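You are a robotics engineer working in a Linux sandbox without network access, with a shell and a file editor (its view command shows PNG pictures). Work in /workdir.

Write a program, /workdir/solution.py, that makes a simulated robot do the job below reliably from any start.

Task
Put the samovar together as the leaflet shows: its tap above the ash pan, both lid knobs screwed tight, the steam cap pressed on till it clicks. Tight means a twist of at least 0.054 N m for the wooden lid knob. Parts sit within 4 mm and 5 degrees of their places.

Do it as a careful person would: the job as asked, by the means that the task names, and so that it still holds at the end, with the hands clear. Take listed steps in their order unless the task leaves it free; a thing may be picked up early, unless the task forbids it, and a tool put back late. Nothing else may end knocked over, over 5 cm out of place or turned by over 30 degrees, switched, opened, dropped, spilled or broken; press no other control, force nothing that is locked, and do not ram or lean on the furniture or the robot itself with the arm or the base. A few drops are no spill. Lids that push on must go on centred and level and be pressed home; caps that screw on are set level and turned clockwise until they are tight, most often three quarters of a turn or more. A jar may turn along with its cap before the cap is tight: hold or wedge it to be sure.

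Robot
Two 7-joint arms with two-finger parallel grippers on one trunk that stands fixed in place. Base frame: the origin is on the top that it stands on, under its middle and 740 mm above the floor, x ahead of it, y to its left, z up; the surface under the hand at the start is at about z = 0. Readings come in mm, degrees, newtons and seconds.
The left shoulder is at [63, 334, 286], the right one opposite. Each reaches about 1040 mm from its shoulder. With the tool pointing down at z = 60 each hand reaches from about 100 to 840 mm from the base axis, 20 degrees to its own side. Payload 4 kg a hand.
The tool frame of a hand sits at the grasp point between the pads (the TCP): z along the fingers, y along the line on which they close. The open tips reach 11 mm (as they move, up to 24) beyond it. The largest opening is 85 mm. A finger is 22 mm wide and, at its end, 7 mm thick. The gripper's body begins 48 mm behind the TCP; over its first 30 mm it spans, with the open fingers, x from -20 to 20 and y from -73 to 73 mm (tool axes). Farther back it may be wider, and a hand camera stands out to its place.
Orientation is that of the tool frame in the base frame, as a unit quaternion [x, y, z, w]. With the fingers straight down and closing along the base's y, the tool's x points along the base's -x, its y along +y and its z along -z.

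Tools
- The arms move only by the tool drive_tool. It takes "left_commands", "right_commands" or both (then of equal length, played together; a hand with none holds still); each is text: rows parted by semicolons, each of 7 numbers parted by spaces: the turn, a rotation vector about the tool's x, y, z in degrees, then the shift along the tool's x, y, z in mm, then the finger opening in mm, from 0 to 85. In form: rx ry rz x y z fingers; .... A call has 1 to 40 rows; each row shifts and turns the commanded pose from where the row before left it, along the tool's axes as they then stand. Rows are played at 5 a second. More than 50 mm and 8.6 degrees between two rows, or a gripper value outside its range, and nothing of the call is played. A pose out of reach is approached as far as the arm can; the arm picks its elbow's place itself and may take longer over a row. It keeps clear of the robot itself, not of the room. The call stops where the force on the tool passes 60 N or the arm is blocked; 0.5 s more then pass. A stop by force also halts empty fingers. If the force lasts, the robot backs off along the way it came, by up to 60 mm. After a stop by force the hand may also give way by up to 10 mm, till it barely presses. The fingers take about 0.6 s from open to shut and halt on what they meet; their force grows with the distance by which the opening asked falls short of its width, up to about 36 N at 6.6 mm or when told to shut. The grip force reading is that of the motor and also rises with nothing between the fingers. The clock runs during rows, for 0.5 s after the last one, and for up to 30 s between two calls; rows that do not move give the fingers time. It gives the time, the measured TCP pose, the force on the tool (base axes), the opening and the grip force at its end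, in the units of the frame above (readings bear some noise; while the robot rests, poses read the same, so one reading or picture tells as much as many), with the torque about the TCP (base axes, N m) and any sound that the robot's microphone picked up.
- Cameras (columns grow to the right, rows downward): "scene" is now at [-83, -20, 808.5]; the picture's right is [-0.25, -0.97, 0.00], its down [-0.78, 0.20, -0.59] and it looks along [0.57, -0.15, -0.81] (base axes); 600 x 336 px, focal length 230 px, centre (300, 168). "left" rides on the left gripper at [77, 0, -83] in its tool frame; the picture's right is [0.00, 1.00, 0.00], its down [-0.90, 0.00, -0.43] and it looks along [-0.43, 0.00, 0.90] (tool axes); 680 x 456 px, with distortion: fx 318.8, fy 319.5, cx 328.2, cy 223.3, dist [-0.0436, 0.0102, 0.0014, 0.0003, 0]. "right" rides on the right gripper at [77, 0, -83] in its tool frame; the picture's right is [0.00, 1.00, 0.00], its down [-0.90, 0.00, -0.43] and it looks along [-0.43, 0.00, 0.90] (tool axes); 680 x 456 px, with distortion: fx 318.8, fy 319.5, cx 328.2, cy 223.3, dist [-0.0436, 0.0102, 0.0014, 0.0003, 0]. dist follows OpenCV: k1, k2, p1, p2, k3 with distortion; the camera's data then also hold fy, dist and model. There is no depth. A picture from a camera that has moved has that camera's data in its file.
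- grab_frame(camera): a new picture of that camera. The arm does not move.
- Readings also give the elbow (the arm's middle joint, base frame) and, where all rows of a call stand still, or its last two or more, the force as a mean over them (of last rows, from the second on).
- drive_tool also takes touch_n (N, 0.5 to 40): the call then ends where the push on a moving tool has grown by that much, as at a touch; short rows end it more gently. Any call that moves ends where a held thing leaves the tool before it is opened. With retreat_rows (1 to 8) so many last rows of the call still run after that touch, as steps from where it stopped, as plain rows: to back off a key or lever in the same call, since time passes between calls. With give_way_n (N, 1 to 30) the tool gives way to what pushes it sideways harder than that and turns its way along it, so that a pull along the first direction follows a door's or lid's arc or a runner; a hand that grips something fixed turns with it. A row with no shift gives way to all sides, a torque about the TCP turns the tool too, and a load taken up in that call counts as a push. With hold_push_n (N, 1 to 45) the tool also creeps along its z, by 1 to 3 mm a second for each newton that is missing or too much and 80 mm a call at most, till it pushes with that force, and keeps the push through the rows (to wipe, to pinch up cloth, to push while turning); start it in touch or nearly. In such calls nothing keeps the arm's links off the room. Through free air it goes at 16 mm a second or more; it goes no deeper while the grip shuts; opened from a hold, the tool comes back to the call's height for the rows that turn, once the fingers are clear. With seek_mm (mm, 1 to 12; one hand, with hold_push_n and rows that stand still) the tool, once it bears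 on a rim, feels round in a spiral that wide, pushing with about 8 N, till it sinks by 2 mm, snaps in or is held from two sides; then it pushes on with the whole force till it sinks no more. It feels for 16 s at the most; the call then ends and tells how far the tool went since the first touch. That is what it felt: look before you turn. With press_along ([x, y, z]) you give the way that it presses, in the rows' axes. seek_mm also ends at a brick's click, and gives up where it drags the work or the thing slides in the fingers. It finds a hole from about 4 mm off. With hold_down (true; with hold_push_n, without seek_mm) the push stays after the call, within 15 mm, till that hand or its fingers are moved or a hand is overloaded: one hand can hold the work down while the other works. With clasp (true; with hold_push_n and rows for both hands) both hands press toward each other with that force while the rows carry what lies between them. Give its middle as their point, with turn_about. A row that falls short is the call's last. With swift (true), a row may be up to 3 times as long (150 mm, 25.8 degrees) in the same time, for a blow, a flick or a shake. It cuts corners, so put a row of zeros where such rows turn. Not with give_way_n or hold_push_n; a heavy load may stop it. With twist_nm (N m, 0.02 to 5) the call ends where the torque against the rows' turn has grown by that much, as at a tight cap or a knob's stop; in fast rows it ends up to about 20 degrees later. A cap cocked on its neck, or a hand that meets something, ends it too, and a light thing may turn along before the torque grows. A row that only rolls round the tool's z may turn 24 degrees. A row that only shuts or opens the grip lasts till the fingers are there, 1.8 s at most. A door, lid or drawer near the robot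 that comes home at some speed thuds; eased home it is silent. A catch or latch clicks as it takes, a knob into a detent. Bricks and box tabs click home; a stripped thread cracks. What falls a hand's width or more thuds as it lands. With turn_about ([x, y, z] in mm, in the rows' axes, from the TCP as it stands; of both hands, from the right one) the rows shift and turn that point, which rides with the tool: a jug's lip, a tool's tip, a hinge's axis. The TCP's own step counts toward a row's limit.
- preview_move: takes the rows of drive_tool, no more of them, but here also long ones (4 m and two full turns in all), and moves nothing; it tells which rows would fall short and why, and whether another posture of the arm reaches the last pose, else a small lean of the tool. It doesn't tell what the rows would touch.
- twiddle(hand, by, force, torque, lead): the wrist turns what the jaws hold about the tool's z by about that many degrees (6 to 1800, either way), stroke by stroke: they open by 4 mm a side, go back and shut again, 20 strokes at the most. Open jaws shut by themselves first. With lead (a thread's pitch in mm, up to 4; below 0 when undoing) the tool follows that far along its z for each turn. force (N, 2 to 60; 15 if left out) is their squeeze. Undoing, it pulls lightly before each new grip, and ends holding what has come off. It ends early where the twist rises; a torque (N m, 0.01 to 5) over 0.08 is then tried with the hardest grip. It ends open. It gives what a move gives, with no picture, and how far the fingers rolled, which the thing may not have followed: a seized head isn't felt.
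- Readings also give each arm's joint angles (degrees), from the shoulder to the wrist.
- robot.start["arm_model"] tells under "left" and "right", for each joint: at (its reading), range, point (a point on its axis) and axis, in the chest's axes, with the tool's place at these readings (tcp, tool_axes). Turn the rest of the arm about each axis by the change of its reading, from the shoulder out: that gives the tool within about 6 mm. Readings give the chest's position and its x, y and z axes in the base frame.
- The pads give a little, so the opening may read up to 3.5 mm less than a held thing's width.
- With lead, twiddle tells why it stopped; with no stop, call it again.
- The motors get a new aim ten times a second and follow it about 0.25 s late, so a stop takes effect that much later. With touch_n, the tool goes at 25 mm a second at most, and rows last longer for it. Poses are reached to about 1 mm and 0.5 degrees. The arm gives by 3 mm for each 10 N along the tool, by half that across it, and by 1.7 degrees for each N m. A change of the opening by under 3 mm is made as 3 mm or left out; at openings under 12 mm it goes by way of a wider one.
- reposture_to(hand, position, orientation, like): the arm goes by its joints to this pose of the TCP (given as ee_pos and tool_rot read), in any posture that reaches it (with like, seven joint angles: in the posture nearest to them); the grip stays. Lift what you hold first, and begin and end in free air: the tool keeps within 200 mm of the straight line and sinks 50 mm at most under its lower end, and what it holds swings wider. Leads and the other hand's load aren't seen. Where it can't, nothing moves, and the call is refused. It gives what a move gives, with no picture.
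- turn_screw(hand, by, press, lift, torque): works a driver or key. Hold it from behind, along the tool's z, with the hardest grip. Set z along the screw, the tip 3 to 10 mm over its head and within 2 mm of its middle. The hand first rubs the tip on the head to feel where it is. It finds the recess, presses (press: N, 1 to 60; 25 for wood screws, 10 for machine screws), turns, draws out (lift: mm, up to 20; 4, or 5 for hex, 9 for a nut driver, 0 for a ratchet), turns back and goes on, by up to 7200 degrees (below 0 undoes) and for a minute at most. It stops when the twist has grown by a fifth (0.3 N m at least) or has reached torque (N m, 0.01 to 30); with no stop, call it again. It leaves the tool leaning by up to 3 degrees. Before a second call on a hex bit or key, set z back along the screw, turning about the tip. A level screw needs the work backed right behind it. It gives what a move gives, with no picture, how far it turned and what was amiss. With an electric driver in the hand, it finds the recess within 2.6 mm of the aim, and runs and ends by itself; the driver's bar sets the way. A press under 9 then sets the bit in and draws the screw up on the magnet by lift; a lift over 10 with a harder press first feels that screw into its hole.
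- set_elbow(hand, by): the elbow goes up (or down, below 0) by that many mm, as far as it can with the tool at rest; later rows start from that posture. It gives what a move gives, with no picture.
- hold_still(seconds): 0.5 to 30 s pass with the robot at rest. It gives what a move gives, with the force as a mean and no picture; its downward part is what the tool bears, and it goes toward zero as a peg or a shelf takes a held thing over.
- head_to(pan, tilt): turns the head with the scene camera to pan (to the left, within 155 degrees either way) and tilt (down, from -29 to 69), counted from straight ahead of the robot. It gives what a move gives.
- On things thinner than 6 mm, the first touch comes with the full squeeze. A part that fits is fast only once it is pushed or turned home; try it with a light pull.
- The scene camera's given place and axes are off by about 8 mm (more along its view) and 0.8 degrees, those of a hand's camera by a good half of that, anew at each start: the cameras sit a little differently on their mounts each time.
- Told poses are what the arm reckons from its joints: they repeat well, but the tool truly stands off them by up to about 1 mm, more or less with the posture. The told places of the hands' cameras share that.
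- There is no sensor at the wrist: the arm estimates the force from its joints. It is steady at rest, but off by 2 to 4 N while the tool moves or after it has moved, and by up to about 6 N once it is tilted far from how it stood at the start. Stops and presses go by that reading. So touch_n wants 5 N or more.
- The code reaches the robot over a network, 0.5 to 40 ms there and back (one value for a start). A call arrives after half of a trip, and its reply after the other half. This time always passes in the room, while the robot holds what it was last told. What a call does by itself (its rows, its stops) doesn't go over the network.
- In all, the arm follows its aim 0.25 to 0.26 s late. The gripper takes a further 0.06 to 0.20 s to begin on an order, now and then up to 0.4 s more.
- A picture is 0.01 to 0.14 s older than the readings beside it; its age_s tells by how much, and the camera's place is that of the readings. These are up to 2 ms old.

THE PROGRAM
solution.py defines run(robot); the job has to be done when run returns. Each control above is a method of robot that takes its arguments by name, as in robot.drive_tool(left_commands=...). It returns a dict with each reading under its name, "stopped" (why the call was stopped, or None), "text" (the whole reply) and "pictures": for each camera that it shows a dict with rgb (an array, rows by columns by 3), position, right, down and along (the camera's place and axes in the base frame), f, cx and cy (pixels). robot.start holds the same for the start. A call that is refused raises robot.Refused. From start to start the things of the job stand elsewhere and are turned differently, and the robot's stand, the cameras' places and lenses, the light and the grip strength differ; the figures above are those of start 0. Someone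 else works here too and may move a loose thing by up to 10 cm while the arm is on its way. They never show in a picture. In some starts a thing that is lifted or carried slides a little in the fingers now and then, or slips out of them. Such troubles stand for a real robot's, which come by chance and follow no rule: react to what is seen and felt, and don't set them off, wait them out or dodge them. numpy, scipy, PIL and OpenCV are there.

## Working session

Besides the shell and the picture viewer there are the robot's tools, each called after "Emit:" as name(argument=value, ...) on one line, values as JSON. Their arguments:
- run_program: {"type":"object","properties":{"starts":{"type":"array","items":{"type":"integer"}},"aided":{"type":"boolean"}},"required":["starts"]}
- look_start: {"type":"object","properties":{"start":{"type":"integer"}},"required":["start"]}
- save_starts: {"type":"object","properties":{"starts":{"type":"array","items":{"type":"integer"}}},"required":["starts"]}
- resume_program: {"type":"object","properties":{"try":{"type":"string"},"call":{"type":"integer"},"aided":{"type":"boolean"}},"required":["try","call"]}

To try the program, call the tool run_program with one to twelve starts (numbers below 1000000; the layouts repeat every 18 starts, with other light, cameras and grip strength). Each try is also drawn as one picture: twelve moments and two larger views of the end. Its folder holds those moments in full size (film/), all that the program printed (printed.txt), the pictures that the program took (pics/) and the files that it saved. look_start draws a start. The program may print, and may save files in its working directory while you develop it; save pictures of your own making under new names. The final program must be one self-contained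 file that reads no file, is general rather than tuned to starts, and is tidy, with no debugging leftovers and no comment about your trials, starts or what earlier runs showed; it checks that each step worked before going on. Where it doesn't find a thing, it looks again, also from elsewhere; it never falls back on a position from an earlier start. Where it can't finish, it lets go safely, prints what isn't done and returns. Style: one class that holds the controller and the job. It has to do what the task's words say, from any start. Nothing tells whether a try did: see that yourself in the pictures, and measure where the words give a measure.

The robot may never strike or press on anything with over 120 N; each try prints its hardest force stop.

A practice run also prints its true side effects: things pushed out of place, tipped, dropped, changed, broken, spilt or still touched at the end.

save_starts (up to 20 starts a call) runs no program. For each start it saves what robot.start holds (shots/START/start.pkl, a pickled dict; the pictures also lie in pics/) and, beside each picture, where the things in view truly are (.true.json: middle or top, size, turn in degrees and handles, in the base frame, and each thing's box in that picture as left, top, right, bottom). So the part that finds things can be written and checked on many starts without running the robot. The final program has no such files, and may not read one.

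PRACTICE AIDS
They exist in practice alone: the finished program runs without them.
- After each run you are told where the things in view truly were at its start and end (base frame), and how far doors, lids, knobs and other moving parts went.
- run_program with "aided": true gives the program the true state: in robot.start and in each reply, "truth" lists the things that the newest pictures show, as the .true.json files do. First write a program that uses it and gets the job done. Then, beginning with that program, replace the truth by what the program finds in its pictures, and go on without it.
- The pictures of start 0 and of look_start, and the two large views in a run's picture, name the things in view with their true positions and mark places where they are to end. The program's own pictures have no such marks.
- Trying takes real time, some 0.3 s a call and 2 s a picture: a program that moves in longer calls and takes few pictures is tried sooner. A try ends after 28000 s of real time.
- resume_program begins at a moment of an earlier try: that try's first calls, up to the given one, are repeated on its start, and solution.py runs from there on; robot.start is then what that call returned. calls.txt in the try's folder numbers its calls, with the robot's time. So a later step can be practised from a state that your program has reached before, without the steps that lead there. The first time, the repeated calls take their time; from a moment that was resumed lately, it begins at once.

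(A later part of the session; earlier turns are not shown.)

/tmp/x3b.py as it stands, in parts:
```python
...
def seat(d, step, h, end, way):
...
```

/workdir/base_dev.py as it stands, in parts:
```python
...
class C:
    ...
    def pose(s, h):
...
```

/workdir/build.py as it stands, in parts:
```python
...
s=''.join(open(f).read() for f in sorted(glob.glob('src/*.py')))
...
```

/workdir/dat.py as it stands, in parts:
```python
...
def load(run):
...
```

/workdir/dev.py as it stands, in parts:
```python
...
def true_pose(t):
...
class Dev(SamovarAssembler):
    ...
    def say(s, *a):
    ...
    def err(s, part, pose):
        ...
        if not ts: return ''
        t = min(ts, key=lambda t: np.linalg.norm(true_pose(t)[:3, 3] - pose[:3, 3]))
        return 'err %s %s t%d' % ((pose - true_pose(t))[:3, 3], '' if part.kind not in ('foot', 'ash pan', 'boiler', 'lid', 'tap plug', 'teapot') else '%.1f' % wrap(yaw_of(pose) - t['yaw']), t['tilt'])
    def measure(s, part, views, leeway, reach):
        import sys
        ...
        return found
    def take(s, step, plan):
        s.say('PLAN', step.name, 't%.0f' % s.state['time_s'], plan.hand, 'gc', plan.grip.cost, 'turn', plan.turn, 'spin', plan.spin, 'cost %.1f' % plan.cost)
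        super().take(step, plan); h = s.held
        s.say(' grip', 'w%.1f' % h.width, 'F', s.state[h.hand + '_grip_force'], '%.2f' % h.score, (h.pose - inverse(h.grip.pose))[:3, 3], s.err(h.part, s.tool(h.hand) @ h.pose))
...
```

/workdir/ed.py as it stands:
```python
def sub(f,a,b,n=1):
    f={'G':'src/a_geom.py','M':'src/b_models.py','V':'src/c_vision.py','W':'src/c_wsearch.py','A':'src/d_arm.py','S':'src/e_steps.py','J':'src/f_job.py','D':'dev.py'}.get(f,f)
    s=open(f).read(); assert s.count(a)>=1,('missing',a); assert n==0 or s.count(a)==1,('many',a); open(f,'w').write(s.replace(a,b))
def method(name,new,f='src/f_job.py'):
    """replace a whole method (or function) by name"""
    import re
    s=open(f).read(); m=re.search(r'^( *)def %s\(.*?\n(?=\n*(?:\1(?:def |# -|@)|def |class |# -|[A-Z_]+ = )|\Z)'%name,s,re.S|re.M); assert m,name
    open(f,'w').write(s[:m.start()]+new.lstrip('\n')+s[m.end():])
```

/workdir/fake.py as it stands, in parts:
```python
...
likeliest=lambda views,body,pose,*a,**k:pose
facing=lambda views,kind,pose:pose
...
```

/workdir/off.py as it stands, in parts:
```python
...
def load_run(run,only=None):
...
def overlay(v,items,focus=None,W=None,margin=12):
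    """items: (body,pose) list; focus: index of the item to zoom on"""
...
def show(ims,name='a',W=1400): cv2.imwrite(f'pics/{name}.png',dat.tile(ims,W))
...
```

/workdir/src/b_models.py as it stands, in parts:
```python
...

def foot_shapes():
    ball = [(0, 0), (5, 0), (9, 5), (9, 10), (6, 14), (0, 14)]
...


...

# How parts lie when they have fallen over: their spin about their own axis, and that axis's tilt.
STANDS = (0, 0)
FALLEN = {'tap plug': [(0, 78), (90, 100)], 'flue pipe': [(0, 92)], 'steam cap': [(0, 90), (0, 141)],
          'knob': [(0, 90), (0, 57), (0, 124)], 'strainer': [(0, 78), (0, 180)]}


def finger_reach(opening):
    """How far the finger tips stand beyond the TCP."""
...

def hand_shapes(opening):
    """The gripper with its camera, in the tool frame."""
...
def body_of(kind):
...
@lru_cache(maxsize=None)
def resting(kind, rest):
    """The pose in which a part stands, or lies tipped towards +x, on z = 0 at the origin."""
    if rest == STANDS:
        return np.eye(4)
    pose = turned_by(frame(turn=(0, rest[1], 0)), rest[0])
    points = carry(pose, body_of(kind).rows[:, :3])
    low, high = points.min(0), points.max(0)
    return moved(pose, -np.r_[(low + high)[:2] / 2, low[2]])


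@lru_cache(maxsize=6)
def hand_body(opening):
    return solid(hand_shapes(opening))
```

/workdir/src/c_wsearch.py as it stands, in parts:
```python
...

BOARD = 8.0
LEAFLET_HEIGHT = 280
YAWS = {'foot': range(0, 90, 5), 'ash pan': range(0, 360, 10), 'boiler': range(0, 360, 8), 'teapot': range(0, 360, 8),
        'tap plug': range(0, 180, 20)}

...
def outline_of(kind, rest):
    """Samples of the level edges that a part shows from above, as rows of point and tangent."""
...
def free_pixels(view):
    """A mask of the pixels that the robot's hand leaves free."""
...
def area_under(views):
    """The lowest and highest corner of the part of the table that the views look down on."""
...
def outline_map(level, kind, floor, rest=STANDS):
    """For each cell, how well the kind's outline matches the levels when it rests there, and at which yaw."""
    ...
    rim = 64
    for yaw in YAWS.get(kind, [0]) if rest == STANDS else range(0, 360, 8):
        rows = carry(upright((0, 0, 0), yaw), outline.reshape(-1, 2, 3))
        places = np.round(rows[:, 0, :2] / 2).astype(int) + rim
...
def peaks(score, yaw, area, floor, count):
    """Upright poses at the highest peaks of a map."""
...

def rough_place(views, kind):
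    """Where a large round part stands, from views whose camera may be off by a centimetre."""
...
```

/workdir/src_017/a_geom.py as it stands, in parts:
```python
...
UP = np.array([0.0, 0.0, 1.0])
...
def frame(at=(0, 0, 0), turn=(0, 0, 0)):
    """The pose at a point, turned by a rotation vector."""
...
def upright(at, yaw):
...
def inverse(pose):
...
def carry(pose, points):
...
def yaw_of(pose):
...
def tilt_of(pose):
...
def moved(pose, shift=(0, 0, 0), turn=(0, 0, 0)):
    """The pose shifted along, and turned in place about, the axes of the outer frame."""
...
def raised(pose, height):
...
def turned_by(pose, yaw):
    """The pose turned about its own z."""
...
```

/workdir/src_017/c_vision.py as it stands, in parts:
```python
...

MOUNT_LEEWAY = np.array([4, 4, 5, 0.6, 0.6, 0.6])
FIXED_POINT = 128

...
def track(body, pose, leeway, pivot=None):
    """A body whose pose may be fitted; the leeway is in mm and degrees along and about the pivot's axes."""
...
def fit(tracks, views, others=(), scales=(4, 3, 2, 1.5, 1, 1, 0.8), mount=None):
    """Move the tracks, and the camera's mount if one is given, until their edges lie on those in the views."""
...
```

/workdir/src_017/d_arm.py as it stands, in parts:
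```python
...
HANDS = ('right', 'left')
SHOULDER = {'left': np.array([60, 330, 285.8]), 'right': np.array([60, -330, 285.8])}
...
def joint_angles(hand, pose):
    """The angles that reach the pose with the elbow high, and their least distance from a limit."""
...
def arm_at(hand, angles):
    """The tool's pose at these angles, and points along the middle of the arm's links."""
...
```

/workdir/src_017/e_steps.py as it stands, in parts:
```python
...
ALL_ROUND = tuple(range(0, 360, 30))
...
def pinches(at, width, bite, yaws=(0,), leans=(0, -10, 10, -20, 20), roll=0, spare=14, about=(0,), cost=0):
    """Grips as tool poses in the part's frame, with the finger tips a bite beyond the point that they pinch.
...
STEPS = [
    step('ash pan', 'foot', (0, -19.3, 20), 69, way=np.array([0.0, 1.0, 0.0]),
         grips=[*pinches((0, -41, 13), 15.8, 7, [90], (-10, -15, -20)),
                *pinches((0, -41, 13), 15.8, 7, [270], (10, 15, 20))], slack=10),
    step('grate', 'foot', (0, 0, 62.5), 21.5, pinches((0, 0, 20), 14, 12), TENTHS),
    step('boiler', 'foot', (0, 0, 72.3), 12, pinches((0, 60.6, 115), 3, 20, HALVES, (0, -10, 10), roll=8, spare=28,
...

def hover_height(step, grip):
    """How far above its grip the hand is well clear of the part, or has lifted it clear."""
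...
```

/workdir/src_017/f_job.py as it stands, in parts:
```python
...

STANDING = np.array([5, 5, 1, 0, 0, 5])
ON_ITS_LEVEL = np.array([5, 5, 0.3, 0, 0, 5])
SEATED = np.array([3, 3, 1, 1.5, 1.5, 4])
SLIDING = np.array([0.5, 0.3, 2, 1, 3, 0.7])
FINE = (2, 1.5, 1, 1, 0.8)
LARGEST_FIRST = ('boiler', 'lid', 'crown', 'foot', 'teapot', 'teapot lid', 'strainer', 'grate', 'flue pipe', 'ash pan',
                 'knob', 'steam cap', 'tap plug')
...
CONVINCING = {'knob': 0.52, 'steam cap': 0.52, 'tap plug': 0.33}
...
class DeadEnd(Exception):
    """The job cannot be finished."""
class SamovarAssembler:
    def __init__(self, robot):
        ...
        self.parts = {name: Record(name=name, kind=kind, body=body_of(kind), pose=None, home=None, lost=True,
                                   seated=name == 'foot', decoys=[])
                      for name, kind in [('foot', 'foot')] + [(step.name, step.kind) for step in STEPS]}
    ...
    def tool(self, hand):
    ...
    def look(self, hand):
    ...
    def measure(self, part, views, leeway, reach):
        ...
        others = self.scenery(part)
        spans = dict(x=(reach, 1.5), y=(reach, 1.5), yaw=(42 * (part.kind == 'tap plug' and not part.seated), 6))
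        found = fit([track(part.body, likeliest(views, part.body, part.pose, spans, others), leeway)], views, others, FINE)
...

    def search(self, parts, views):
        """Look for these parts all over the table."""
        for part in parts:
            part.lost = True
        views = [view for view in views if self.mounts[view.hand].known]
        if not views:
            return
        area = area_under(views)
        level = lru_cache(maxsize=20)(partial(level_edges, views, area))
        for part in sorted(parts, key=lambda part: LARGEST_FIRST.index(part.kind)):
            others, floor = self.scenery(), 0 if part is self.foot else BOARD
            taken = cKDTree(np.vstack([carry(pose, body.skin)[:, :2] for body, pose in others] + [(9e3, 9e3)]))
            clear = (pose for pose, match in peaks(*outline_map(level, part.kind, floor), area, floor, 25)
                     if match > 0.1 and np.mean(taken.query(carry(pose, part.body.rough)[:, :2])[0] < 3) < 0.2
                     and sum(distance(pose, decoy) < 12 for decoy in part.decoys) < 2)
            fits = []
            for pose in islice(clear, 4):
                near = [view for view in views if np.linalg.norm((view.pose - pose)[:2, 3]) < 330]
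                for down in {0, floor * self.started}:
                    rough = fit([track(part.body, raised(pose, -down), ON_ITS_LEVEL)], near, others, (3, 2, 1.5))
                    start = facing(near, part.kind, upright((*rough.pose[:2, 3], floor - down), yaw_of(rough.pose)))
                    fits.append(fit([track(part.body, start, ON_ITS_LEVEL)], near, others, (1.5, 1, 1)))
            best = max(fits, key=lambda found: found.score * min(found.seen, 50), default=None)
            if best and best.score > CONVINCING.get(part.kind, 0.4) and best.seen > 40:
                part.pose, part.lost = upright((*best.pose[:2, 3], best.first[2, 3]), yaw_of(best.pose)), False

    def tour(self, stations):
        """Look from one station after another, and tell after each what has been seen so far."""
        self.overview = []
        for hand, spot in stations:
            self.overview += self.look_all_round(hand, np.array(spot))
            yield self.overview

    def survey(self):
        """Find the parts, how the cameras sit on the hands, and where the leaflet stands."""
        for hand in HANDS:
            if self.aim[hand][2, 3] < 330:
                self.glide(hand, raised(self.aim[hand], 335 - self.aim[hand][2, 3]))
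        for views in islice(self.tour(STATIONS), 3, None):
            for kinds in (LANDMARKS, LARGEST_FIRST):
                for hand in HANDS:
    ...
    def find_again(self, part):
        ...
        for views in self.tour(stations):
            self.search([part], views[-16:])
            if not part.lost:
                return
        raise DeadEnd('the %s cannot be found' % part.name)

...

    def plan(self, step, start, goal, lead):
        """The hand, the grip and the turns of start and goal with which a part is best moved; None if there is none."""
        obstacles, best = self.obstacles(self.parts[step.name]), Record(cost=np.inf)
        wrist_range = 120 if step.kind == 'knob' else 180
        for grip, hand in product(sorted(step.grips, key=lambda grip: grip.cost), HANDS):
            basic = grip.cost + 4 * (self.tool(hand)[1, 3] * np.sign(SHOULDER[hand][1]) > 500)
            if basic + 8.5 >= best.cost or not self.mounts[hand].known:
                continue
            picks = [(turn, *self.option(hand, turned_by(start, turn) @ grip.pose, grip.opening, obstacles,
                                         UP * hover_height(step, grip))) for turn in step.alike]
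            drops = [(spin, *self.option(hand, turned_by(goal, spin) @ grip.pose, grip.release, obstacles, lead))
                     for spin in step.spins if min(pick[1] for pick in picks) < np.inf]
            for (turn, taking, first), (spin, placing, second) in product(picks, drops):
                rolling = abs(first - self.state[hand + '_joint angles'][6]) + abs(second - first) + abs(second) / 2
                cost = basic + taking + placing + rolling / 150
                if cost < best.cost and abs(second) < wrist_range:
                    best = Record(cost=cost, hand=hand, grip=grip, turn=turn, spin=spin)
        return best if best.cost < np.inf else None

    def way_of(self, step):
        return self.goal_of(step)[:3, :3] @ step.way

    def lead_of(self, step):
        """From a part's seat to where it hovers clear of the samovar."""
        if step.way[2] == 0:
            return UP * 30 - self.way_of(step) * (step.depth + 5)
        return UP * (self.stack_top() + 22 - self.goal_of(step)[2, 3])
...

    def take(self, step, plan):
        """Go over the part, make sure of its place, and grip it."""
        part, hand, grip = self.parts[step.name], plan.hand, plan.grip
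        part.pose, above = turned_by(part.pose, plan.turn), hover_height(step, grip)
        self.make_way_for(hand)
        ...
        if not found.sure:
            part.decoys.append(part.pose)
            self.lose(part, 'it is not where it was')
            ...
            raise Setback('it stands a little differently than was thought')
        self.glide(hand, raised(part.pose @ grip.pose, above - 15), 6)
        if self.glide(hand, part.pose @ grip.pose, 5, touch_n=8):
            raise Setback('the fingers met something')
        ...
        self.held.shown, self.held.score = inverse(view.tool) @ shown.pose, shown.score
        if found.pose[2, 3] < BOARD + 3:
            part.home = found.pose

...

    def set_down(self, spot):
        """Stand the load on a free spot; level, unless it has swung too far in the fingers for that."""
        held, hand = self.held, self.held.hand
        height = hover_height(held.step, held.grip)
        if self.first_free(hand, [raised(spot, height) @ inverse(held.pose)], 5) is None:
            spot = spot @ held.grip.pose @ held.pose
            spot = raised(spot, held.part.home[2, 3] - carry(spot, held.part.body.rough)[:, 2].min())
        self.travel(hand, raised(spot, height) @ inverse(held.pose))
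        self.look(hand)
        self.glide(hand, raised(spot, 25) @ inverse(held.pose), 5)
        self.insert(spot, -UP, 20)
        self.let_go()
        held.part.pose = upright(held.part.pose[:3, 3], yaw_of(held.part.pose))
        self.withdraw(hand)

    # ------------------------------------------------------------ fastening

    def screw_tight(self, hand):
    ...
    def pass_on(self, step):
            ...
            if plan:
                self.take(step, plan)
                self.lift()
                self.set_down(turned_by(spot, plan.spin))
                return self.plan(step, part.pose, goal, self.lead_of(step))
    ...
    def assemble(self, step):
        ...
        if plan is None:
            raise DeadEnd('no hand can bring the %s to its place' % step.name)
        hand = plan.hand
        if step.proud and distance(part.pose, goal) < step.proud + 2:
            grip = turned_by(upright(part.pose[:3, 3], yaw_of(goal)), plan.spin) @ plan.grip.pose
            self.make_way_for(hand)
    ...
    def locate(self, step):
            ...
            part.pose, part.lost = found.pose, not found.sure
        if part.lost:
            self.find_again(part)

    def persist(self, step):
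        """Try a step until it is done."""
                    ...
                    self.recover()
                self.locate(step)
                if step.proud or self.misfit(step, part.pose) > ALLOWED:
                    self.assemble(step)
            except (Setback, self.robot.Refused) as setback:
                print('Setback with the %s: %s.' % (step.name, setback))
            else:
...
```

View /workdir/pics/b.png

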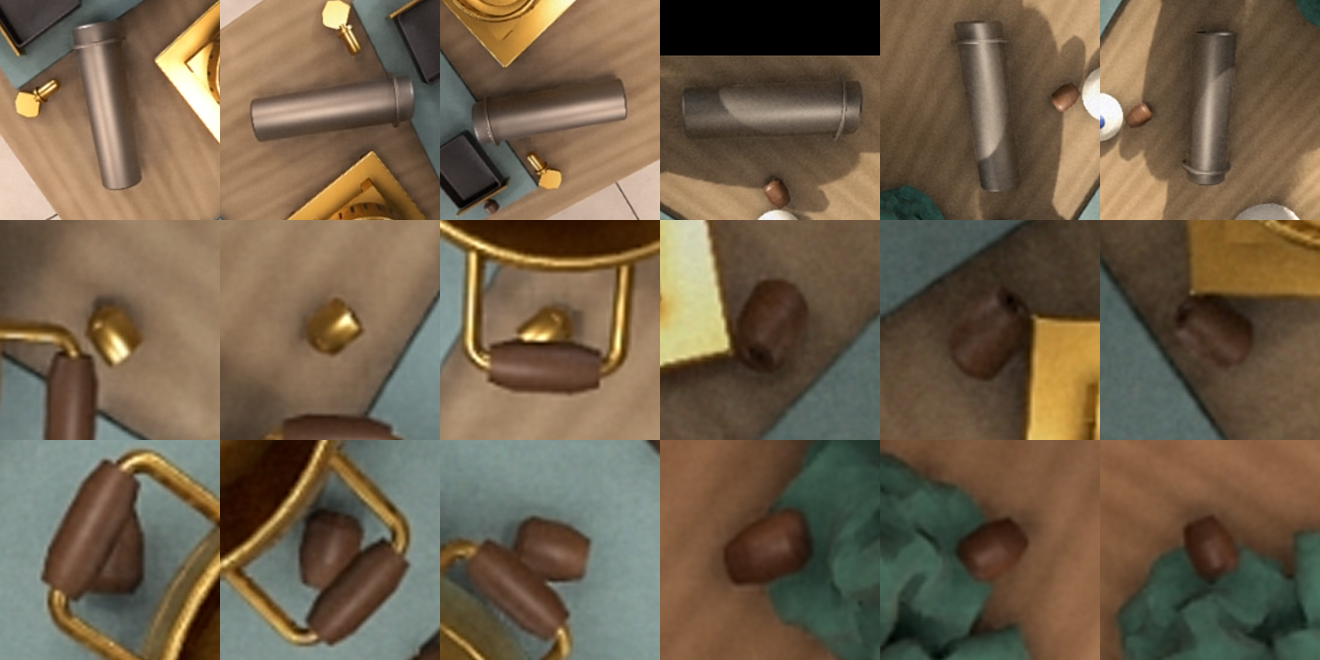

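```bash
cd /workdir && python - <<'E'
from ed import *
sub('W','''    for yaw in YAWS.get(kind, [0]) if rest == STANDS else range(0, 360, 8):
''','''    for yaw in YAWS.get(kind, [0]) if rest == STANDS else range(0, 360, min(10, int(310 / np.ptp(outline[:, 0])))):
''')
E
python t16.py 121 125 127 | grep -A3 pipe; grep -c . runs/017_start124/lines.txt
```

```text
121 flue pipe 4s [([604, -224, 25], 93, 'd54')]
    OK  0.31 map 0.29 #1 (0, 92) 8.0 [ 597. -227.   33.] seen 1679
        0.24 map 0.26 #3 (0, 92) 8.0 [ 605. -203.   33.] seen 1254
        0.22 map 0.30 #0 (0, 0) 0 [ 322. -318.   71.] seen 1241
--
125 flue pipe 5s [([225, -421, 24], 92, 'd44')]
        0.33 map 0.24 #3 (0, 92) 8.0 [684. -31.  33.] seen 576
        0.27 map 0.28 #2 (0, 92) 0 [ 332. -447.   25.] seen 1135
        0.25 map 0.30 #0 (0, 92) 0 [ 331. -415.   25.] seen 1206
--
127 flue pipe 4s [([382, -661, 28], 96, 'd205')]
        0.22 map 0.24 #1 (0, 92) 8.0 [453. -55.  33.] seen 606
        0.16 map 0.29 #1 (0, 92) 0 [ 507. -272.   25.] seen 1832
        0.16 map 0.11 #2 (0, 0) 0 [386. -43.  72.] seen 410
57
```

```bash
cd /workdir && cat > t18.py <<'E'
from off import *
ims=[]
print(outline_of('flue pipe',(0,92))[::3].round(1))
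for st,c in ((121,(604,-224)),(125,(225,-421))):
    run=f'017_start{st}'; sh=pickle.load(open(f'runs/{run}/shots.pkl','rb')); V=list(load_run(run,[s['n'] for s in sh[-12:]]).values())
    for v in V: v.free=free_pixels(v)
    area=area_under(V); level=lru_cache(maxsize=20)(partial(level_edges,V,area)); print(area)
    sc,yaw=outline_map(level,'flue pipe',0,(0,92)); x,y=((np.array(c)-area[0])//2).astype(int); w=sc[y-5:y+6,x-5:x+6]; print(w.max(),yaw[y-5:y+6,x-5:x+6].flat[w.argmax()])
    for h in (20,24,28): ims.append(cv2.resize(cv2.cvtColor((np.clip(np.max(level(h),0),0,100)*2.5).astype(np.uint8)[y-55:y+55,x-55:x+55],cv2.COLOR_GRAY2BGR),None,fx=2,fy=2))
    body=body_of('flue pipe'); near=[v for v in V if np.linalg.norm(v.pose[:2,3]-c)<200]
    f=max((fit([track(body,upright((*c,0),a)@resting('flue pipe',(0,92)),[5,5,3,2,2,10],upright((*c,0),a))],near,[],(3,3,2,1.5,1,1)) for a in range(0,360,6)),key=lambda f:f.score); print(f.score,f.change,yaw_of(f.pivot))
    ims+=[overlay(v,[(body,f.pose)],0,440,8) for v in near[:2]]
show(ims)
E
python t18.py
```

```text
[[-74.2   8.   45.9   0.   -0.9   0.4]
 [-74.2  -6.1  46.6  -0.   -1.   -0.3]
 [-69.4 -20.9  26.4   1.    0.   -0. ]
 [-61.2   8.   45.4   0.   -0.9   0.4]
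 [-61.2  -6.1  46.1  -0.   -1.   -0.3]
 [-54.8 -20.9  25.9   1.    0.   -0. ]
 [-44.8  20.9  25.5   1.    0.   -0. ]
 [-38.8  20.9  25.3   1.    0.   -0. ]
 [-30.7  20.9  25.    1.    0.   -0. ]
 [-22.7 -20.9  24.8   1.    0.   -0. ]
 [-16.6 -20.9  24.5   1.    0.   -0. ]
 [ -8.6 -20.9  24.3   1.    0.   -0. ]
 [  1.5  20.9  23.9   1.    0.   -0. ]
 [  7.5  20.9  23.7   1.    0.   -0. ]
 [ 15.5  20.9  23.4   1.    0.   -0. ]
 [ 23.6 -20.9  23.1   1.    0.   -0. ]
 [ 29.6 -20.9  22.9   1.    0.   -0. ]
 [ 37.7 -20.9  22.6   1.    0.   -0. ]
 [ 47.7  20.9  22.3   1.    0.   -0. ]
 [ 53.7  20.9  22.1   1.    0.   -0. ]
 [ 61.8  20.9  21.8   1.    0.   -0. ]
 [ 69.8 -20.9  21.5   1.    0.   -0. ]
 [ 75.6   6.1  41.3   0.   -1.    0.3]
 [ 75.5  -9.9  39.8  -0.   -0.9  -0.5]]
[[ -65.67 -785.56]
 [ 997.89  208.49]]
0.30214286 68
0.4094846319466801 [-1.2  -0.86  0.36  0.24  1.05 -3.52] 72.0
[[ -61.16 -781.26]
 [ 994.11  204.29]]
0.19528571 296
0.2535351643190033 [-0.02 -0.04 -1.94 -0.03  0.69  4.02] -59.999999999999986
```

View /workdir/pics/a.png

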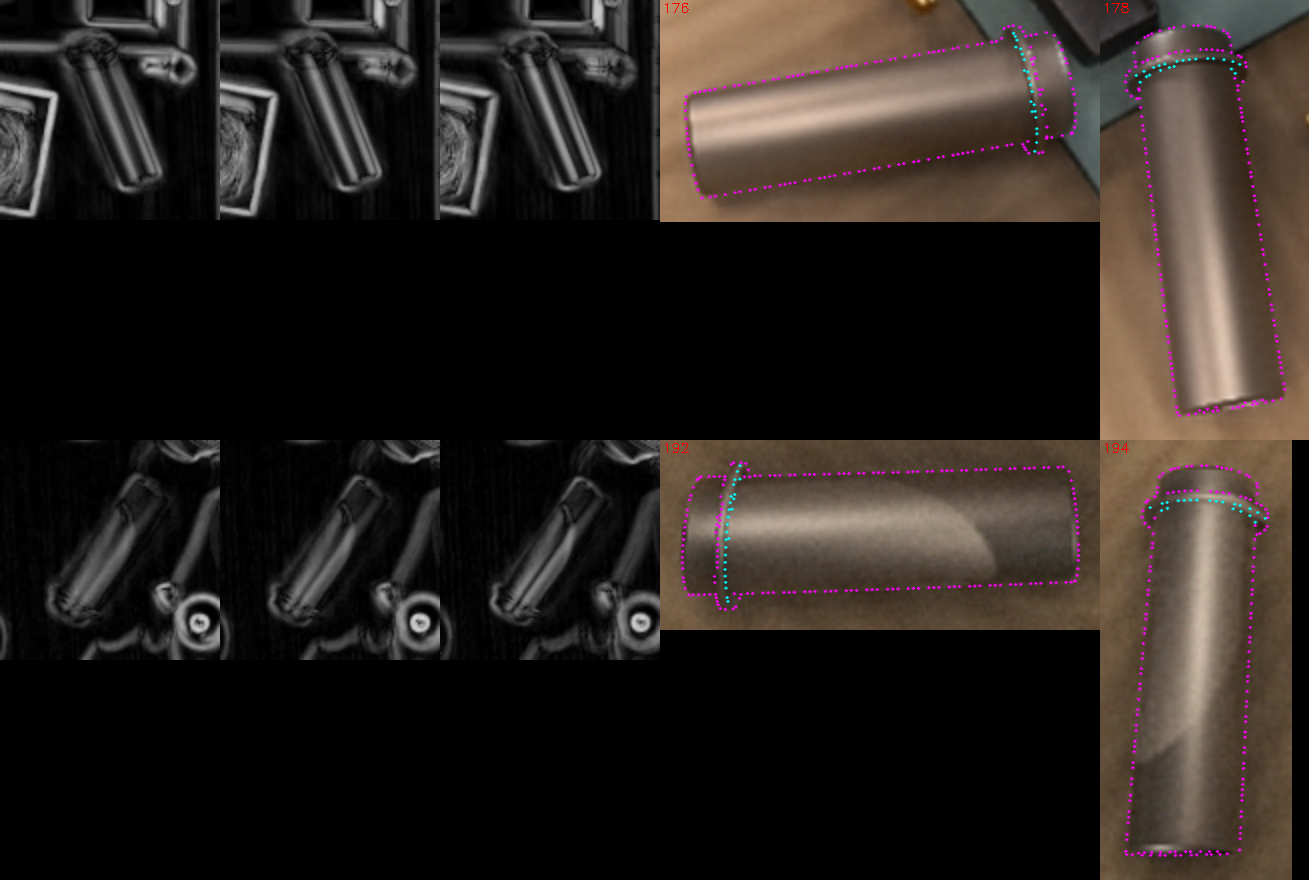

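```bash
cd /workdir && python - <<'E'
from ed import *
sub('M','''# How parts lie when they have fallen over: their spin about their own axis, and that axis's tilt.
STANDS = (0, 0)
FALLEN = {'tap plug': [(0, 78), (90, 100)], 'flue pipe': [(0, 92)], 'steam cap': [(0, 90), (0, 141)],
          'knob': [(0, 90), (0, 57), (0, 124)], 'strainer': [(0, 78), (0, 180)]}
''','''# How a part comes to rest when it falls over: its spin about its axis and the tilt of that axis,
# with the place along the axis at which it can then be pinched and its width there.
Rest = namedtuple('Rest', 'spin tilt pinch width')
STANDS = Rest(0, 0, 0, 0)
FALLEN = {'tap plug': [Rest(0, 78, 42, 5.2), Rest(90, 100, 19.5, 16.8)], 'flue pipe': [Rest(0, 92, 110, 41.8)],
          'steam cap': [Rest(0, tilt, 9.5, 15.8) for tilt in (90, 141)],
          'knob': [Rest(0, tilt, 16, 20.8) for tilt in (90, 57, 124)],
          'strainer': [Rest(0, 78, 36.2, 53.8), Rest(0, 180, 15, 44.5)]}
''')
sub('G','import re\n','import re\nfrom collections import namedtuple\n')
method('resting','''
def resting(kind, rest):
    """The pose in which a part stands, or lies tipped towards +x, on z = 0 at the origin."""
    if rest == STANDS:
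        return np.eye(4)
    pose = turned_by(frame(turn=(0, rest.tilt, 0)), rest.spin)
    points = carry(pose, body_of(kind).rows[:, :3])
    low, high = points.min(0), points.max(0)
    return moved(pose, -np.r_[(low + high)[:2] / 2, low[2]])


def rests_of(kind):
    return [STANDS, *FALLEN.get(kind, [])]


def rest_at(kind, pose):
    """The way of resting that a pose is nearest to."""
    return max(rests_of(kind), key=lambda rest: resting(kind, rest)[2, :3] @ pose[2, :3])


def floor_under(kind, pose):
    """The level of the table or board on which a part rests, or over which it is."""
    return min(carry(pose, body_of(kind).rows[:, :3])[:, 2].min(), BOARD)
''','src/b_models.py')
sub('W','BOARD = 8.0\n','')
sub('M','''def foot_shapes():''','''BOARD = 8.0


def foot_shapes():''')
sub('S','''def hover_height(step, grip):''','''def salvage(step, rest, spins):
    """The step with grips for a fallen part, which lean towards its top and just clear the floor."""
    lying, grips = resting(step.kind, rest), []
    for lean, (yaw, side) in product((-15, 0, 15, 30, 40, 50, 60), ((0, 1), (180, -1))):
        grip = pinches(carry(lying, UP * rest.pinch), rest.width, 6, [yaw], [lean * side])[0]
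        pose = raised(grip.pose, max(0, 1.5 - carry(grip.pose, finger_tips(rest.width))[:, 2].min()))
        grips.append(Record(**{**vars(grip), 'pose': inverse(lying) @ pose, 'bias': np.eye(4)}))
    return Record(**{**vars(step), 'grips': grips, 'spins': spins, 'alike': ALL_ROUND if rest.tilt == 180 else (0,)})


def hover_height(step, grip):''')
sub('M','''def hand_shapes(opening):''','''def finger_tips(opening):
    """The outer corners of the fingers' ends, in the tool frame."""
    return list(product((-11, 11), (-opening / 2 - 7, opening / 2 + 7), [finger_reach(opening)]))


def hand_shapes(opening):''')
method('search','''
    def search(self, parts, views):
        """Look for these parts all over the table; once the work has begun, they may lie anywhere and anyhow."""
        for part in parts:
            part.lost = True
        views = [view for view in views if self.mounts[view.hand].known]
        if not views:
            return
        area = area_under(views)
        level = lru_cache(maxsize=20)(partial(level_edges, views, area))
        for part in sorted(parts, key=lambda part: LARGEST_FIRST.index(part.kind)):
            others, fits = self.scenery(), []
            taken = cKDTree(np.vstack([carry(pose, body.skin)[:, :2] for body, pose in others] + [(9e3, 9e3)]))
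            floors = [0] if part is self.foot else [BOARD, 0] if self.started else [BOARD]
            for rest, floor in product(rests_of(part.kind) if self.started else [STANDS], floors):
                points = carry(resting(part.kind, rest), part.body.rough)
                clear = (spot for spot, match in peaks(*outline_map(level, part.kind, floor, rest), area, floor, 25)
                         if match > 0.1 and np.mean(taken.query(carry(spot, points)[:, :2])[0] < 3) < 0.2
                         and sum(np.linalg.norm(spot[:2, 3] - decoy) < 12 for decoy in part.decoys) < 2)
                for spot in islice(clear, 4):
                    near = [view for view in views if np.linalg.norm((view.pose - spot)[:2, 3]) < 330]
                    fits.append(settle(near, part.kind, rest, spot, others))
            best = max(fits, key=lambda found: found.score * min(found.seen, 50), default=None)
            if best and best.score > CONVINCING.get(part.kind, 0.4) and best.seen > 40:
                part.pose, part.lost = best.pose, False

    def examine(self, part):
        """Look at a part that was found again from close by, to tell just how it rests."""
        spot = middle_of(part)
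        hand, others, fits = self.nearest_hand(spot), self.scenery(part), []
        side = np.degrees(np.arctan2(*(SHOULDER[hand][:2] - spot)[::-1]))
        self.make_way_for(hand)
        views = self.look_from(hand, part, (side - 65, side + 65), -15)
        for rest, floor in product(rests_of(part.kind), (BOARD, 0)):
            lying = resting(part.kind, rest)
            for yaw in range(0, 360, 30) if part.kind in FALLEN and rest.tilt < 180 else [yaw_of(part.pose)]:
                base, spans = upright((*spot, floor), yaw), dict(x=(6, 2), y=(6, 2), yaw=(15, 7.5))
                base = likeliest(views, part.body, base @ lying, spans, others, base) @ inverse(lying)
                fits.append(settle(views, part.kind, rest, base, others))
        level = max(fits, key=lambda found: found.score)
        askew = fit([track(part.body, level.pose, ASKEW, frame(carry(level.pose, part.body.rough.mean(0))))],
                    views, others, (3, 3, 2, 2, 1.5, 1.5, 1, 1, 0.8))
        best = askew if askew.score > 1.08 * level.score else level
        if best.score > 0.85 * CONVINCING.get(part.kind, 0.4):
            part.pose = best.pose
        elif views:
            part.decoys.append(spot)
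            part.lost = True
        return best
''')
sub('W','''def rough_place(views, kind):''','''def settle(views, kind, rest, spot, others):
    """Fit a part to the views that rests near a spot and on its level."""
    lying = resting(kind, rest)
    for scales in ((3, 2, 1.5), (1.5, 1, 1)):
        found = fit([track(body_of(kind), spot @ lying, ON_ITS_LEVEL, spot)], views, others, scales)
        moved_to = found.pose @ inverse(lying)
        spot = upright((*moved_to[:2, 3], spot[2, 3]), yaw_of(moved_to))
        found.pose, spot = spot @ lying, facing(views, kind, spot)
    return found


def middle_of(part):
    """The spot on which a part rests."""
    return (part.pose @ inverse(resting(part.kind, rest_at(part.kind, part.pose))))[:2, 3]


def rough_place(views, kind):''')
sub('J','''STANDING = np.array([5, 5, 1, 0, 0, 5])
ON_ITS_LEVEL = np.array([5, 5, 0.3, 0, 0, 5])
SEATED = np.array([3, 3, 1, 1.5, 1.5, 4])
SLIDING = np.array([0.5, 0.3, 2, 1, 3, 0.7])
FINE = (2, 1.5, 1, 1, 0.8)
''','')
sub('V','''MOUNT_LEEWAY = np.array([4, 4, 5, 0.6, 0.6, 0.6])
''','''# How freely a pose is fitted, in mm along and degrees about x, y and z.
MOUNT_LEEWAY = np.array([4, 4, 5, 0.6, 0.6, 0.6])
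STANDING = np.array([5, 5, 1, 0, 0, 5])
ON_ITS_LEVEL = np.array([5, 5, 0.3, 0, 0, 5])
ASKEW = np.array([4, 4, 3, 8, 8, 5])
SEATED = np.array([3, 3, 1, 1.5, 1.5, 4])
SLIDING = np.array([0.5, 0.3, 2, 1, 3, 0.7])
FINE = (2, 1.5, 1, 1, 0.8)
''')
sub('J','''            self.search([part], views[-16:])
            if not part.lost:
                return
''','''            for _ in range(3):
                self.search([part], views[-16:])
                if part.lost:
                    break
                if part is not self.foot:
                    self.examine(part)
                if not part.lost:
                    return
''')
sub('J',"seated=name == 'foot', decoys=[])","seated=name == 'foot', decoys=[], tried=[])")
sub('J',"part.decoys.append(part.pose)","part.decoys.append(middle_of(part))")
method('option','''
    def option(self, hand, pose, opening, obstacles, lead, floor):
        """How awkward it is to reach the pose from a lead away (infinite if it can't be), and the wrist's angle."""
        if carry(pose, finger_tips(opening))[:, 2].min() < floor + 0.5:
            return np.inf, 0
        (angles, margin), (higher, higher_margin) = joint_angles(hand, pose), joint_angles(hand, moved(pose, lead))
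        margin = min(margin, higher_margin)
        if margin < 4 or np.abs(angles - higher).max() > 60:
            return np.inf, 0
        skin = hand_body(round(opening)).skin[::3]
        points = carry(pose, skin)
        room = min(15, points[skin[:, 2] < -40, 2].min() - floor - 4,
                   obstacles.query(arm_at(hand, angles)[1][4:])[0].min() - 75,
                   *[obstacles.query(points + UP * height, distance_upper_bound=15)[0].min() for height in (0, 20, 40)])
        return (np.inf if room < 3.5 else 40 / room + 40 / min(margin, 25)), angles[6]
''')
method('plan','''
    def plan(self, step, start, goal, lead):
        """The hand, the grip and the turns of start and goal with which a part is best moved; None if there is none."""
        part, best = self.parts[step.name], Record(cost=np.inf)
        obstacles, floors = self.obstacles(part), [floor_under(step.kind, pose) for pose in (start, goal)]
        wrist_range = 120 if step.kind == 'knob' and goal[2, 3] > 100 else 180
        for grip, hand in product(sorted(step.grips, key=lambda grip: grip.cost), HANDS):
            basic = grip.cost + 4 * (self.tool(hand)[1, 3] * np.sign(SHOULDER[hand][1]) > 500)
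            if basic + 8.5 >= best.cost or not self.mounts[hand].known:
                continue
            picks = []
            for turn in step.alike:
                pose = turned_by(start, turn) @ grip.pose
                cost, wrist = self.option(hand, pose, grip.opening, obstacles, UP * hover_height(step, grip), floors[0])
                repeats = sum(np.abs((pose - tried) / [0.1, 0.1, 0.1, 8]).max() < 1 for tried in part.tried)
                picks.append((turn, cost + 3 * repeats, wrist))
            drops = [(spin, *self.option(hand, turned_by(goal, spin) @ grip.pose, grip.release, obstacles, lead,
                                         floors[1]))
                     for spin in step.spins if min(pick[1] for pick in picks) < np.inf]
            for (turn, taking, first), (spin, placing, second) in product(picks, drops):
                rolling = abs(first - self.state[hand + '_joint angles'][6]) + abs(second - first) + abs(second) / 2
                cost = basic + taking + placing + rolling / 150
                if cost < best.cost and abs(second) < wrist_range:
                    best = Record(cost=cost, step=step, hand=hand, grip=grip, turn=turn, spin=spin)
        return best if best.cost < np.inf else None
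''')
sub('J','''    def take(self, step, plan):
        """Go over the part, make sure of its place, and grip it."""
        part, hand, grip = self.parts[step.name], plan.hand, plan.grip
''','''    def take(self, plan):
        """Go over the part, make sure of its place, and grip it."""
        part, step, hand, grip = self.parts[plan.step.name], plan.step, plan.hand, plan.grip
''')
sub('J','''        self.glide(hand, raised(part.pose @ grip.pose, above - 15), 6)
''','''        part.tried.append(part.pose @ grip.pose)
        self.glide(hand, raised(part.pose @ grip.pose, above - 15), 6)
''')
sub('J','''        if found.pose[2, 3] < BOARD + 3:
''','''        if carry(found.pose, part.body.rough)[:, 2].min() < BOARD + 6:
''')
method('set_down','''
    def set_down(self, spot):
        """Put the load on a free spot; just so, unless it has swung too far in the fingers for that."""
        held, hand, pose = self.held, self.held.hand, spot
        height = hover_height(held.step, held.grip)
        if self.first_free(hand, [raised(pose, height) @ inverse(held.pose)], 5) is None:
            pose = spot @ held.grip.pose @ held.pose
            pose = raised(pose, floor_under(held.part.kind, spot) - carry(pose, held.part.body.rough)[:, 2].min())
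        self.travel(hand, raised(pose, height) @ inverse(held.pose))
        self.look(hand)
        if not self.glide(hand, raised(pose, 9) @ inverse(held.pose), 4, touch_n=8):
            self.glide(hand, raised(pose, -5) @ inverse(held.pose), 1.5, touch_n=5)
        self.feel_load()
        self.let_go()
        held.part.pose = spot
        self.withdraw(hand)
''')
method('pass_on','''
    def free_spots(self, part):
        """Places on the boards that larger parts have left."""
        spots = [upright(other.home[:3, 3], yaw_of(part.pose) * (tilt_of(part.pose) < 45)) for other in self.stack()
                 if other.home is not None and np.ptp(other.body.rough[:, 0]) > 60]
        obstacles = self.obstacles(part)
        return [spot for spot in spots if obstacles.query(carry(spot, part.body.rough))[0].min() > 20]

    def move_to(self, spot, plan):
        self.take(plan)
        self.lift()
        self.set_down(turned_by(spot, plan.spin))

    def pass_on(self, step):
        """Move a part to a free spot from which one hand can bring it to its seat."""
        part, goal = self.parts[step.name], self.goal_of(step)
        for spot in self.free_spots(part):
            plan = self.plan(step, spot, goal, self.lead_of(step)) and self.plan(step, part.pose, spot, 55 * UP)
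            if plan:
                self.move_to(spot, plan)
                return self.plan(step, part.pose, goal, self.lead_of(step))
        return None

    def stand_up(self, step):
        """Stand a fallen part on a free spot; if no grip allows that, first lay it there so that one does."""
        part = self.parts[step.name]
        rest, spots, lead = rest_at(part.kind, part.pose), self.free_spots(part), 55 * UP
        for spot in spots:
            plan = self.plan(salvage(step, rest, ALL_ROUND), part.pose, raised(spot, 4), lead)
            if plan:
                return self.move_to(spot, plan)
        better = rest if rest.tilt <= 100 else FALLEN[part.kind][0]
        for spot in spots:
            choices = []
            for lying in (turned_by(spot, yaw) @ resting(part.kind, better) for yaw in range(0, 360, 60)):
                second = self.plan(salvage(step, better, ALL_ROUND), lying, raised(spot, 4), lead)
                first = second and self.plan(salvage(step, rest, (0,)), part.pose, raised(lying, 2), lead)
                choices += [(first.cost + second.cost, lying, first)] if first else []
            if choices:
                self.move_to(*min(choices, key=lambda choice: choice[0])[1:])
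                self.examine(part)
                return self.locate(step)
        raise DeadEnd('the %s has fallen where no hand can take it' % step.name)
''')
sub('J','''            self.take(step, plan)
            self.lift()
            self.bring''','''            self.take(plan)
            self.lift()
            self.bring''')
sub('J','''                self.locate(step)
                if step.proud''','''                self.locate(step)
                if step.proud''')
sub('J','''        if part.lost:
            self.find_again(part)

''','''        if part.lost:
            self.find_again(part)

''')
sub('J','''                self.locate(step)
                if step.proud or''','''                self.locate(step)
                for _ in range(3):
                    if rest_at(part.kind, part.pose) != STANDS:
                        self.stand_up(step)
                if step.proud or''')
sub('J',"step.name)\n\n\n    def finish","step.name)\n\n    def finish")
sub('J',"yaw=(42 * (part.kind == 'tap plug' and not part.seated), 6))","yaw=(42 * (part.kind == 'tap plug' and not part.seated), 6))")
sub('D','''    def take(s, step, plan):
''','''    def examine(s, part):
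        r0 = rest_at(part.kind, part.pose).tilt; best = super().examine(part)
        s.say('examine', part.name, 'was', r0, 'now', rest_at(part.kind, best.pose).tilt, '%.2f/%d' % (best.score, best.seen), 'tilt %.0f' % tilt_of(best.pose), 'floor %.1f' % carry(best.pose, part.body.rows[:, :3])[:, 2].min(), 'lost' * part.lost, s.err(part, best.pose))
        return best
    def set_down(s, spot):
        part = s.held.part; hand = s.held.hand; super().set_down(spot); s.look(hand); s.say(' down', part.name, 'tilt %.0f' % tilt_of(spot), s.err(part, spot))
    def take(s, plan):
        step = plan.step
''')
sub('D',"super().take(step, plan)","super().take(plan)")
sub('D','''        t = min(ts, key=lambda t: np.linalg.norm(true_pose(t)[:3, 3] - pose[:3, 3]))
''','''        t = min(ts, key=lambda t: np.linalg.norm(true_pose(t)[:3, 3] - pose[:3, 3]))
        if t['tilt'] > 6 or tilt_of(pose) > 6: return 'cerr %s t%d/%.0f' % (carry(pose, (part.body.rows[:, :3].min(0) + part.body.rows[:, :3].max(0)) / 2) - t['centre'], t['tilt'], tilt_of(pose))
''')
E
python build.py x6.py && time python fake.py 0 quiet | tail -5; sed -n 80,120p fake.py; cat x6.py
```

```text
1806 lines
The samovar is assembled.
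0 sim 781 {'drive': 354, 'roll': 59, 'reposture': 130, 'twiddle': 238} cpu 16
        return s.put(hand,frame(position,Rotation.from_quat(orientation).as_rotvec(degrees=True)),like,1+np.abs(np.subtract(like,s.s[hand+'_joint angles'])).max()/20,'reposture')
    def twiddle(s,hand,by,**k):
        T=turned_by(s.T(hand),by); s.put(hand,T,None,7,'twiddle'); s.turned+=1
        w=min([w for w in W if w.kind=='knob'],key=lambda w:distance(w.pose,T)); w.pose[2,3]=max(w.pose[2,3]-.27,SEAT['left knob'])
        if w.pose[2,3]==SEAT['left knob']: s.s['stopped']='tight'
        return s.s
    def grab_frame(s,camera): return dict(pictures={camera:{}},text='',truth=[])
W0=[w for w in W if w.kind=='foot'][0]; SEAT={'foot':0}
for x in STEPS: SEAT[x.name]=SEAT[x.base]+x.seat[2]
os.makedirs('/tmp/fake',exist_ok=True); os.chdir('/tmp/fake'); t=time.time()
Dev.say=lambda s,*a: print(s.robot.n,*a) if sys.argv[2:3]==['loud'] or a[0] in ('SETBACK','end','PLAN','search') and sys.argv[2:3]!=['quiet'] else 0
F=Fake(); run(F); print(st,'sim %.0f'%F.s['time_s'],{k:round(v) for k,v in F.cost.items()},'cpu %.0f'%(time.time()-t))
def experiment(d): d.run()
real	0m16.986s
user	0m22.941s
sys	0m0.244s
```

```bash
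cd /workdir
cat > t19.py <<'E'
"""salvage grips: gap between hand and part; feasibility over the table"""
from off import *
steps={s.kind:s for s in STEPS}
for kind,rests in FALLEN.items():
    b=body_of(kind)
    for r in rests:
        out=[]
        for g in salvage(steps[kind],r,(0,)).grips[::2]:
            H=hand_body(round(g.width)); P=carry(inverse(g.pose),b.skin); tip=finger_reach(g.width)
            far=cKDTree(H.skin[H.skin[:,2]<tip-39]).query(P)[0].min()
            pad=P[(np.abs(P[:,0])<11)&(P[:,2]<tip)&(P[:,2]>tip-38)]; w=np.abs(pad[:,1]).max()+.5
            touch=carry(g.pose,pad[np.abs(pad[:,1])>w-.9])[:,2]
            out.append('%d: gap%.0f w%.1f z%.0f-%.0f low%.1f'%(round(tilt_of(g.pose@frame(turn=(180,0,0)))),far,2*w,touch.min(),touch.max(),carry(g.pose,finger_tips(g.width))[:,2].min()))
        print(kind,r[:2],r.width,' | '.join(out))
E
python t19.py; for r in 016_start124 016_start128; do python t11.py $r 16 | tail -3; done
```

```text
tap plug (0, 78) 5.2 93: gap20 w6.0 z32-52 low31.3 | 78: gap21 w6.0 z30-52 low30.0 | 63: gap23 w6.0 z31-52 low29.5 | 48: gap23 w6.0 z30-52 low29.8 | 38: gap23 w6.0 z34-52 low30.5 | 28: gap24 w6.0 z34-52 low31.5 | 18: gap23 w6.0 z34-52 low32.9
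tap plug (90, 100) 16.8 115: gap25 w18.0 z22-22 low11.9 | 100: gap28 w18.0 z22-22 low9.7 | 85: gap29 w18.0 z22-22 low7.8 | 70: gap27 w18.0 z22-22 low6.6 | 60: gap23 w18.0 z22-22 low6.3 | 50: gap19 w18.0 z22-22 low6.4 | 40: gap15 w18.0 z22-22 low7.0
flue pipe (0, 92) 41.8 107: gap16 w42.0 z100-121 low101.2 | 92: gap21 w42.0 z99-120 low99.2 | 77: gap18 w42.0 z99-120 low97.9 | 62: gap12 w42.0 z99-124 low97.5 | 52: gap9 w42.0 z100-124 low97.6 | 42: gap6 w42.0 z102-126 low98.2 | 32: gap5 w42.0 z102-132 low99.1
steam cap (0, 90) 15.8 105: gap28 w16.0 z0-12 low0.4 | 90: gap28 w16.0 z0-12 low-1.5 | 75: gap29 w16.0 z1-13 low-2.7 | 60: gap31 w16.0 z4-12 low-3.0 | 50: gap31 w16.0 z4-12 low-2.8 | 40: gap31 w16.0 z6-13 low-2.2 | 30: gap31 w16.0 z6-13 low-1.2
steam cap (0, 141) 15.8 156: gap26 w16.0 z1-13 low8.9 | 141: gap24 w16.0 z0-12 low7.2 | 126: gap26 w16.0 z1-12 low2.6 | 111: gap29 w16.0 z0-12 low-1.8 | 101: gap30 w16.0 z0-12 low-4.1 | 91: gap31 w16.0 z0-12 low-5.8 | 81: gap30 w16.0 z0-12 low-6.9
knob (0, 90) 20.8 105: gap25 w22.0 z11-22 low6.9 | 90: gap26 w22.0 z10-22 low5.0 | 75: gap25 w22.0 z10-22 low3.8 | 60: gap26 w22.0 z10-22 low3.5 | 50: gap27 w22.0 z13-22 low3.7 | 40: gap27 w22.0 z13-22 low4.3 | 30: gap27 w22.0 z12-22 low5.3
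knob (0, 57) 20.8 72: gap25 w22.0 z10-22 low3.7 | 57: gap25 w22.0 z10-22 low3.5 | 42: gap25 w22.0 z10-22 low4.2 | 27: gap25 w22.0 z10-21 low5.7 | 17: gap25 w22.0 z11-22 low7.0 | 7: gap25 w22.0 z10-22 low8.7 | 3: gap25 w22.0 z10-22 low9.4
knob (0, 124) 20.8 139: gap21 w22.0 z11-22 low13.3 | 124: gap23 w22.0 z10-22 low10.2 | 109: gap25 w22.0 z10-22 low7.6 | 94: gap26 w22.0 z10-22 low5.2 | 84: gap26 w22.0 z10-22 low3.6 | 74: gap26 w22.0 z10-22 low2.6 | 64: gap26 w22.0 z10-22 low2.2
strainer (0, 78) 53.8 93: gap19 w54.0 z32-40 low25.5 | 78: gap19 w54.0 z32-40 low24.2 | 63: gap20 w54.0 z32-40 low23.7 | 48: gap22 w54.0 z32-40 low24.0 | 38: gap23 w54.0 z32-40 low24.7 | 28: gap26 w54.0 z32-40 low25.7 | 18: gap27 w54.0 z32-40 low27.1
strainer (0, 180) 44.5 165: gap20 w44.0 z10-22 low17.9 | 180: gap21 w44.0 z10-18 low21.0 | 165: gap20 w44.0 z11-23 low17.9 | 150: gap19 w44.0 z10-24 low14.7 | 140: gap19 w44.0 z10-25 low12.5 | 130: gap19 w44.0 z10-24 low10.4 | 120: gap19 w44.0 z10-24 low8.5
{} {'right': [1.3, -1.2, 1.0, -0.0, -0.0, 0.2], 'left': [1.0, 2.0, 6.1, -0.1, -0.0, -0.0]} 252 16
{} {'right': [1.2, -1.6, 1.3, -0.1, -0.0, 0.3], 'left': [1.0, 2.8, 7.0, 0.1, -0.0, -0.0]} 256 31
1288 292
{'tap plug': (1.4, 3), 'strainer': (2.0, 0)} {'right': [-0.0, -0.6, 3.2, -0.3, 0.3, 0.6], 'left': [1.1, -1.6, -6.6, -0.0, -0.1, -0.1]} 257 16
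{'tap plug': (1.2, 3)} {'right': [-0.2, -0.6, 3.6, -0.3, 0.3, 0.6], 'left': [1.4, -0.8, -6.1, 0.1, -0.1, -0.2]} 258 30
1316 286
```

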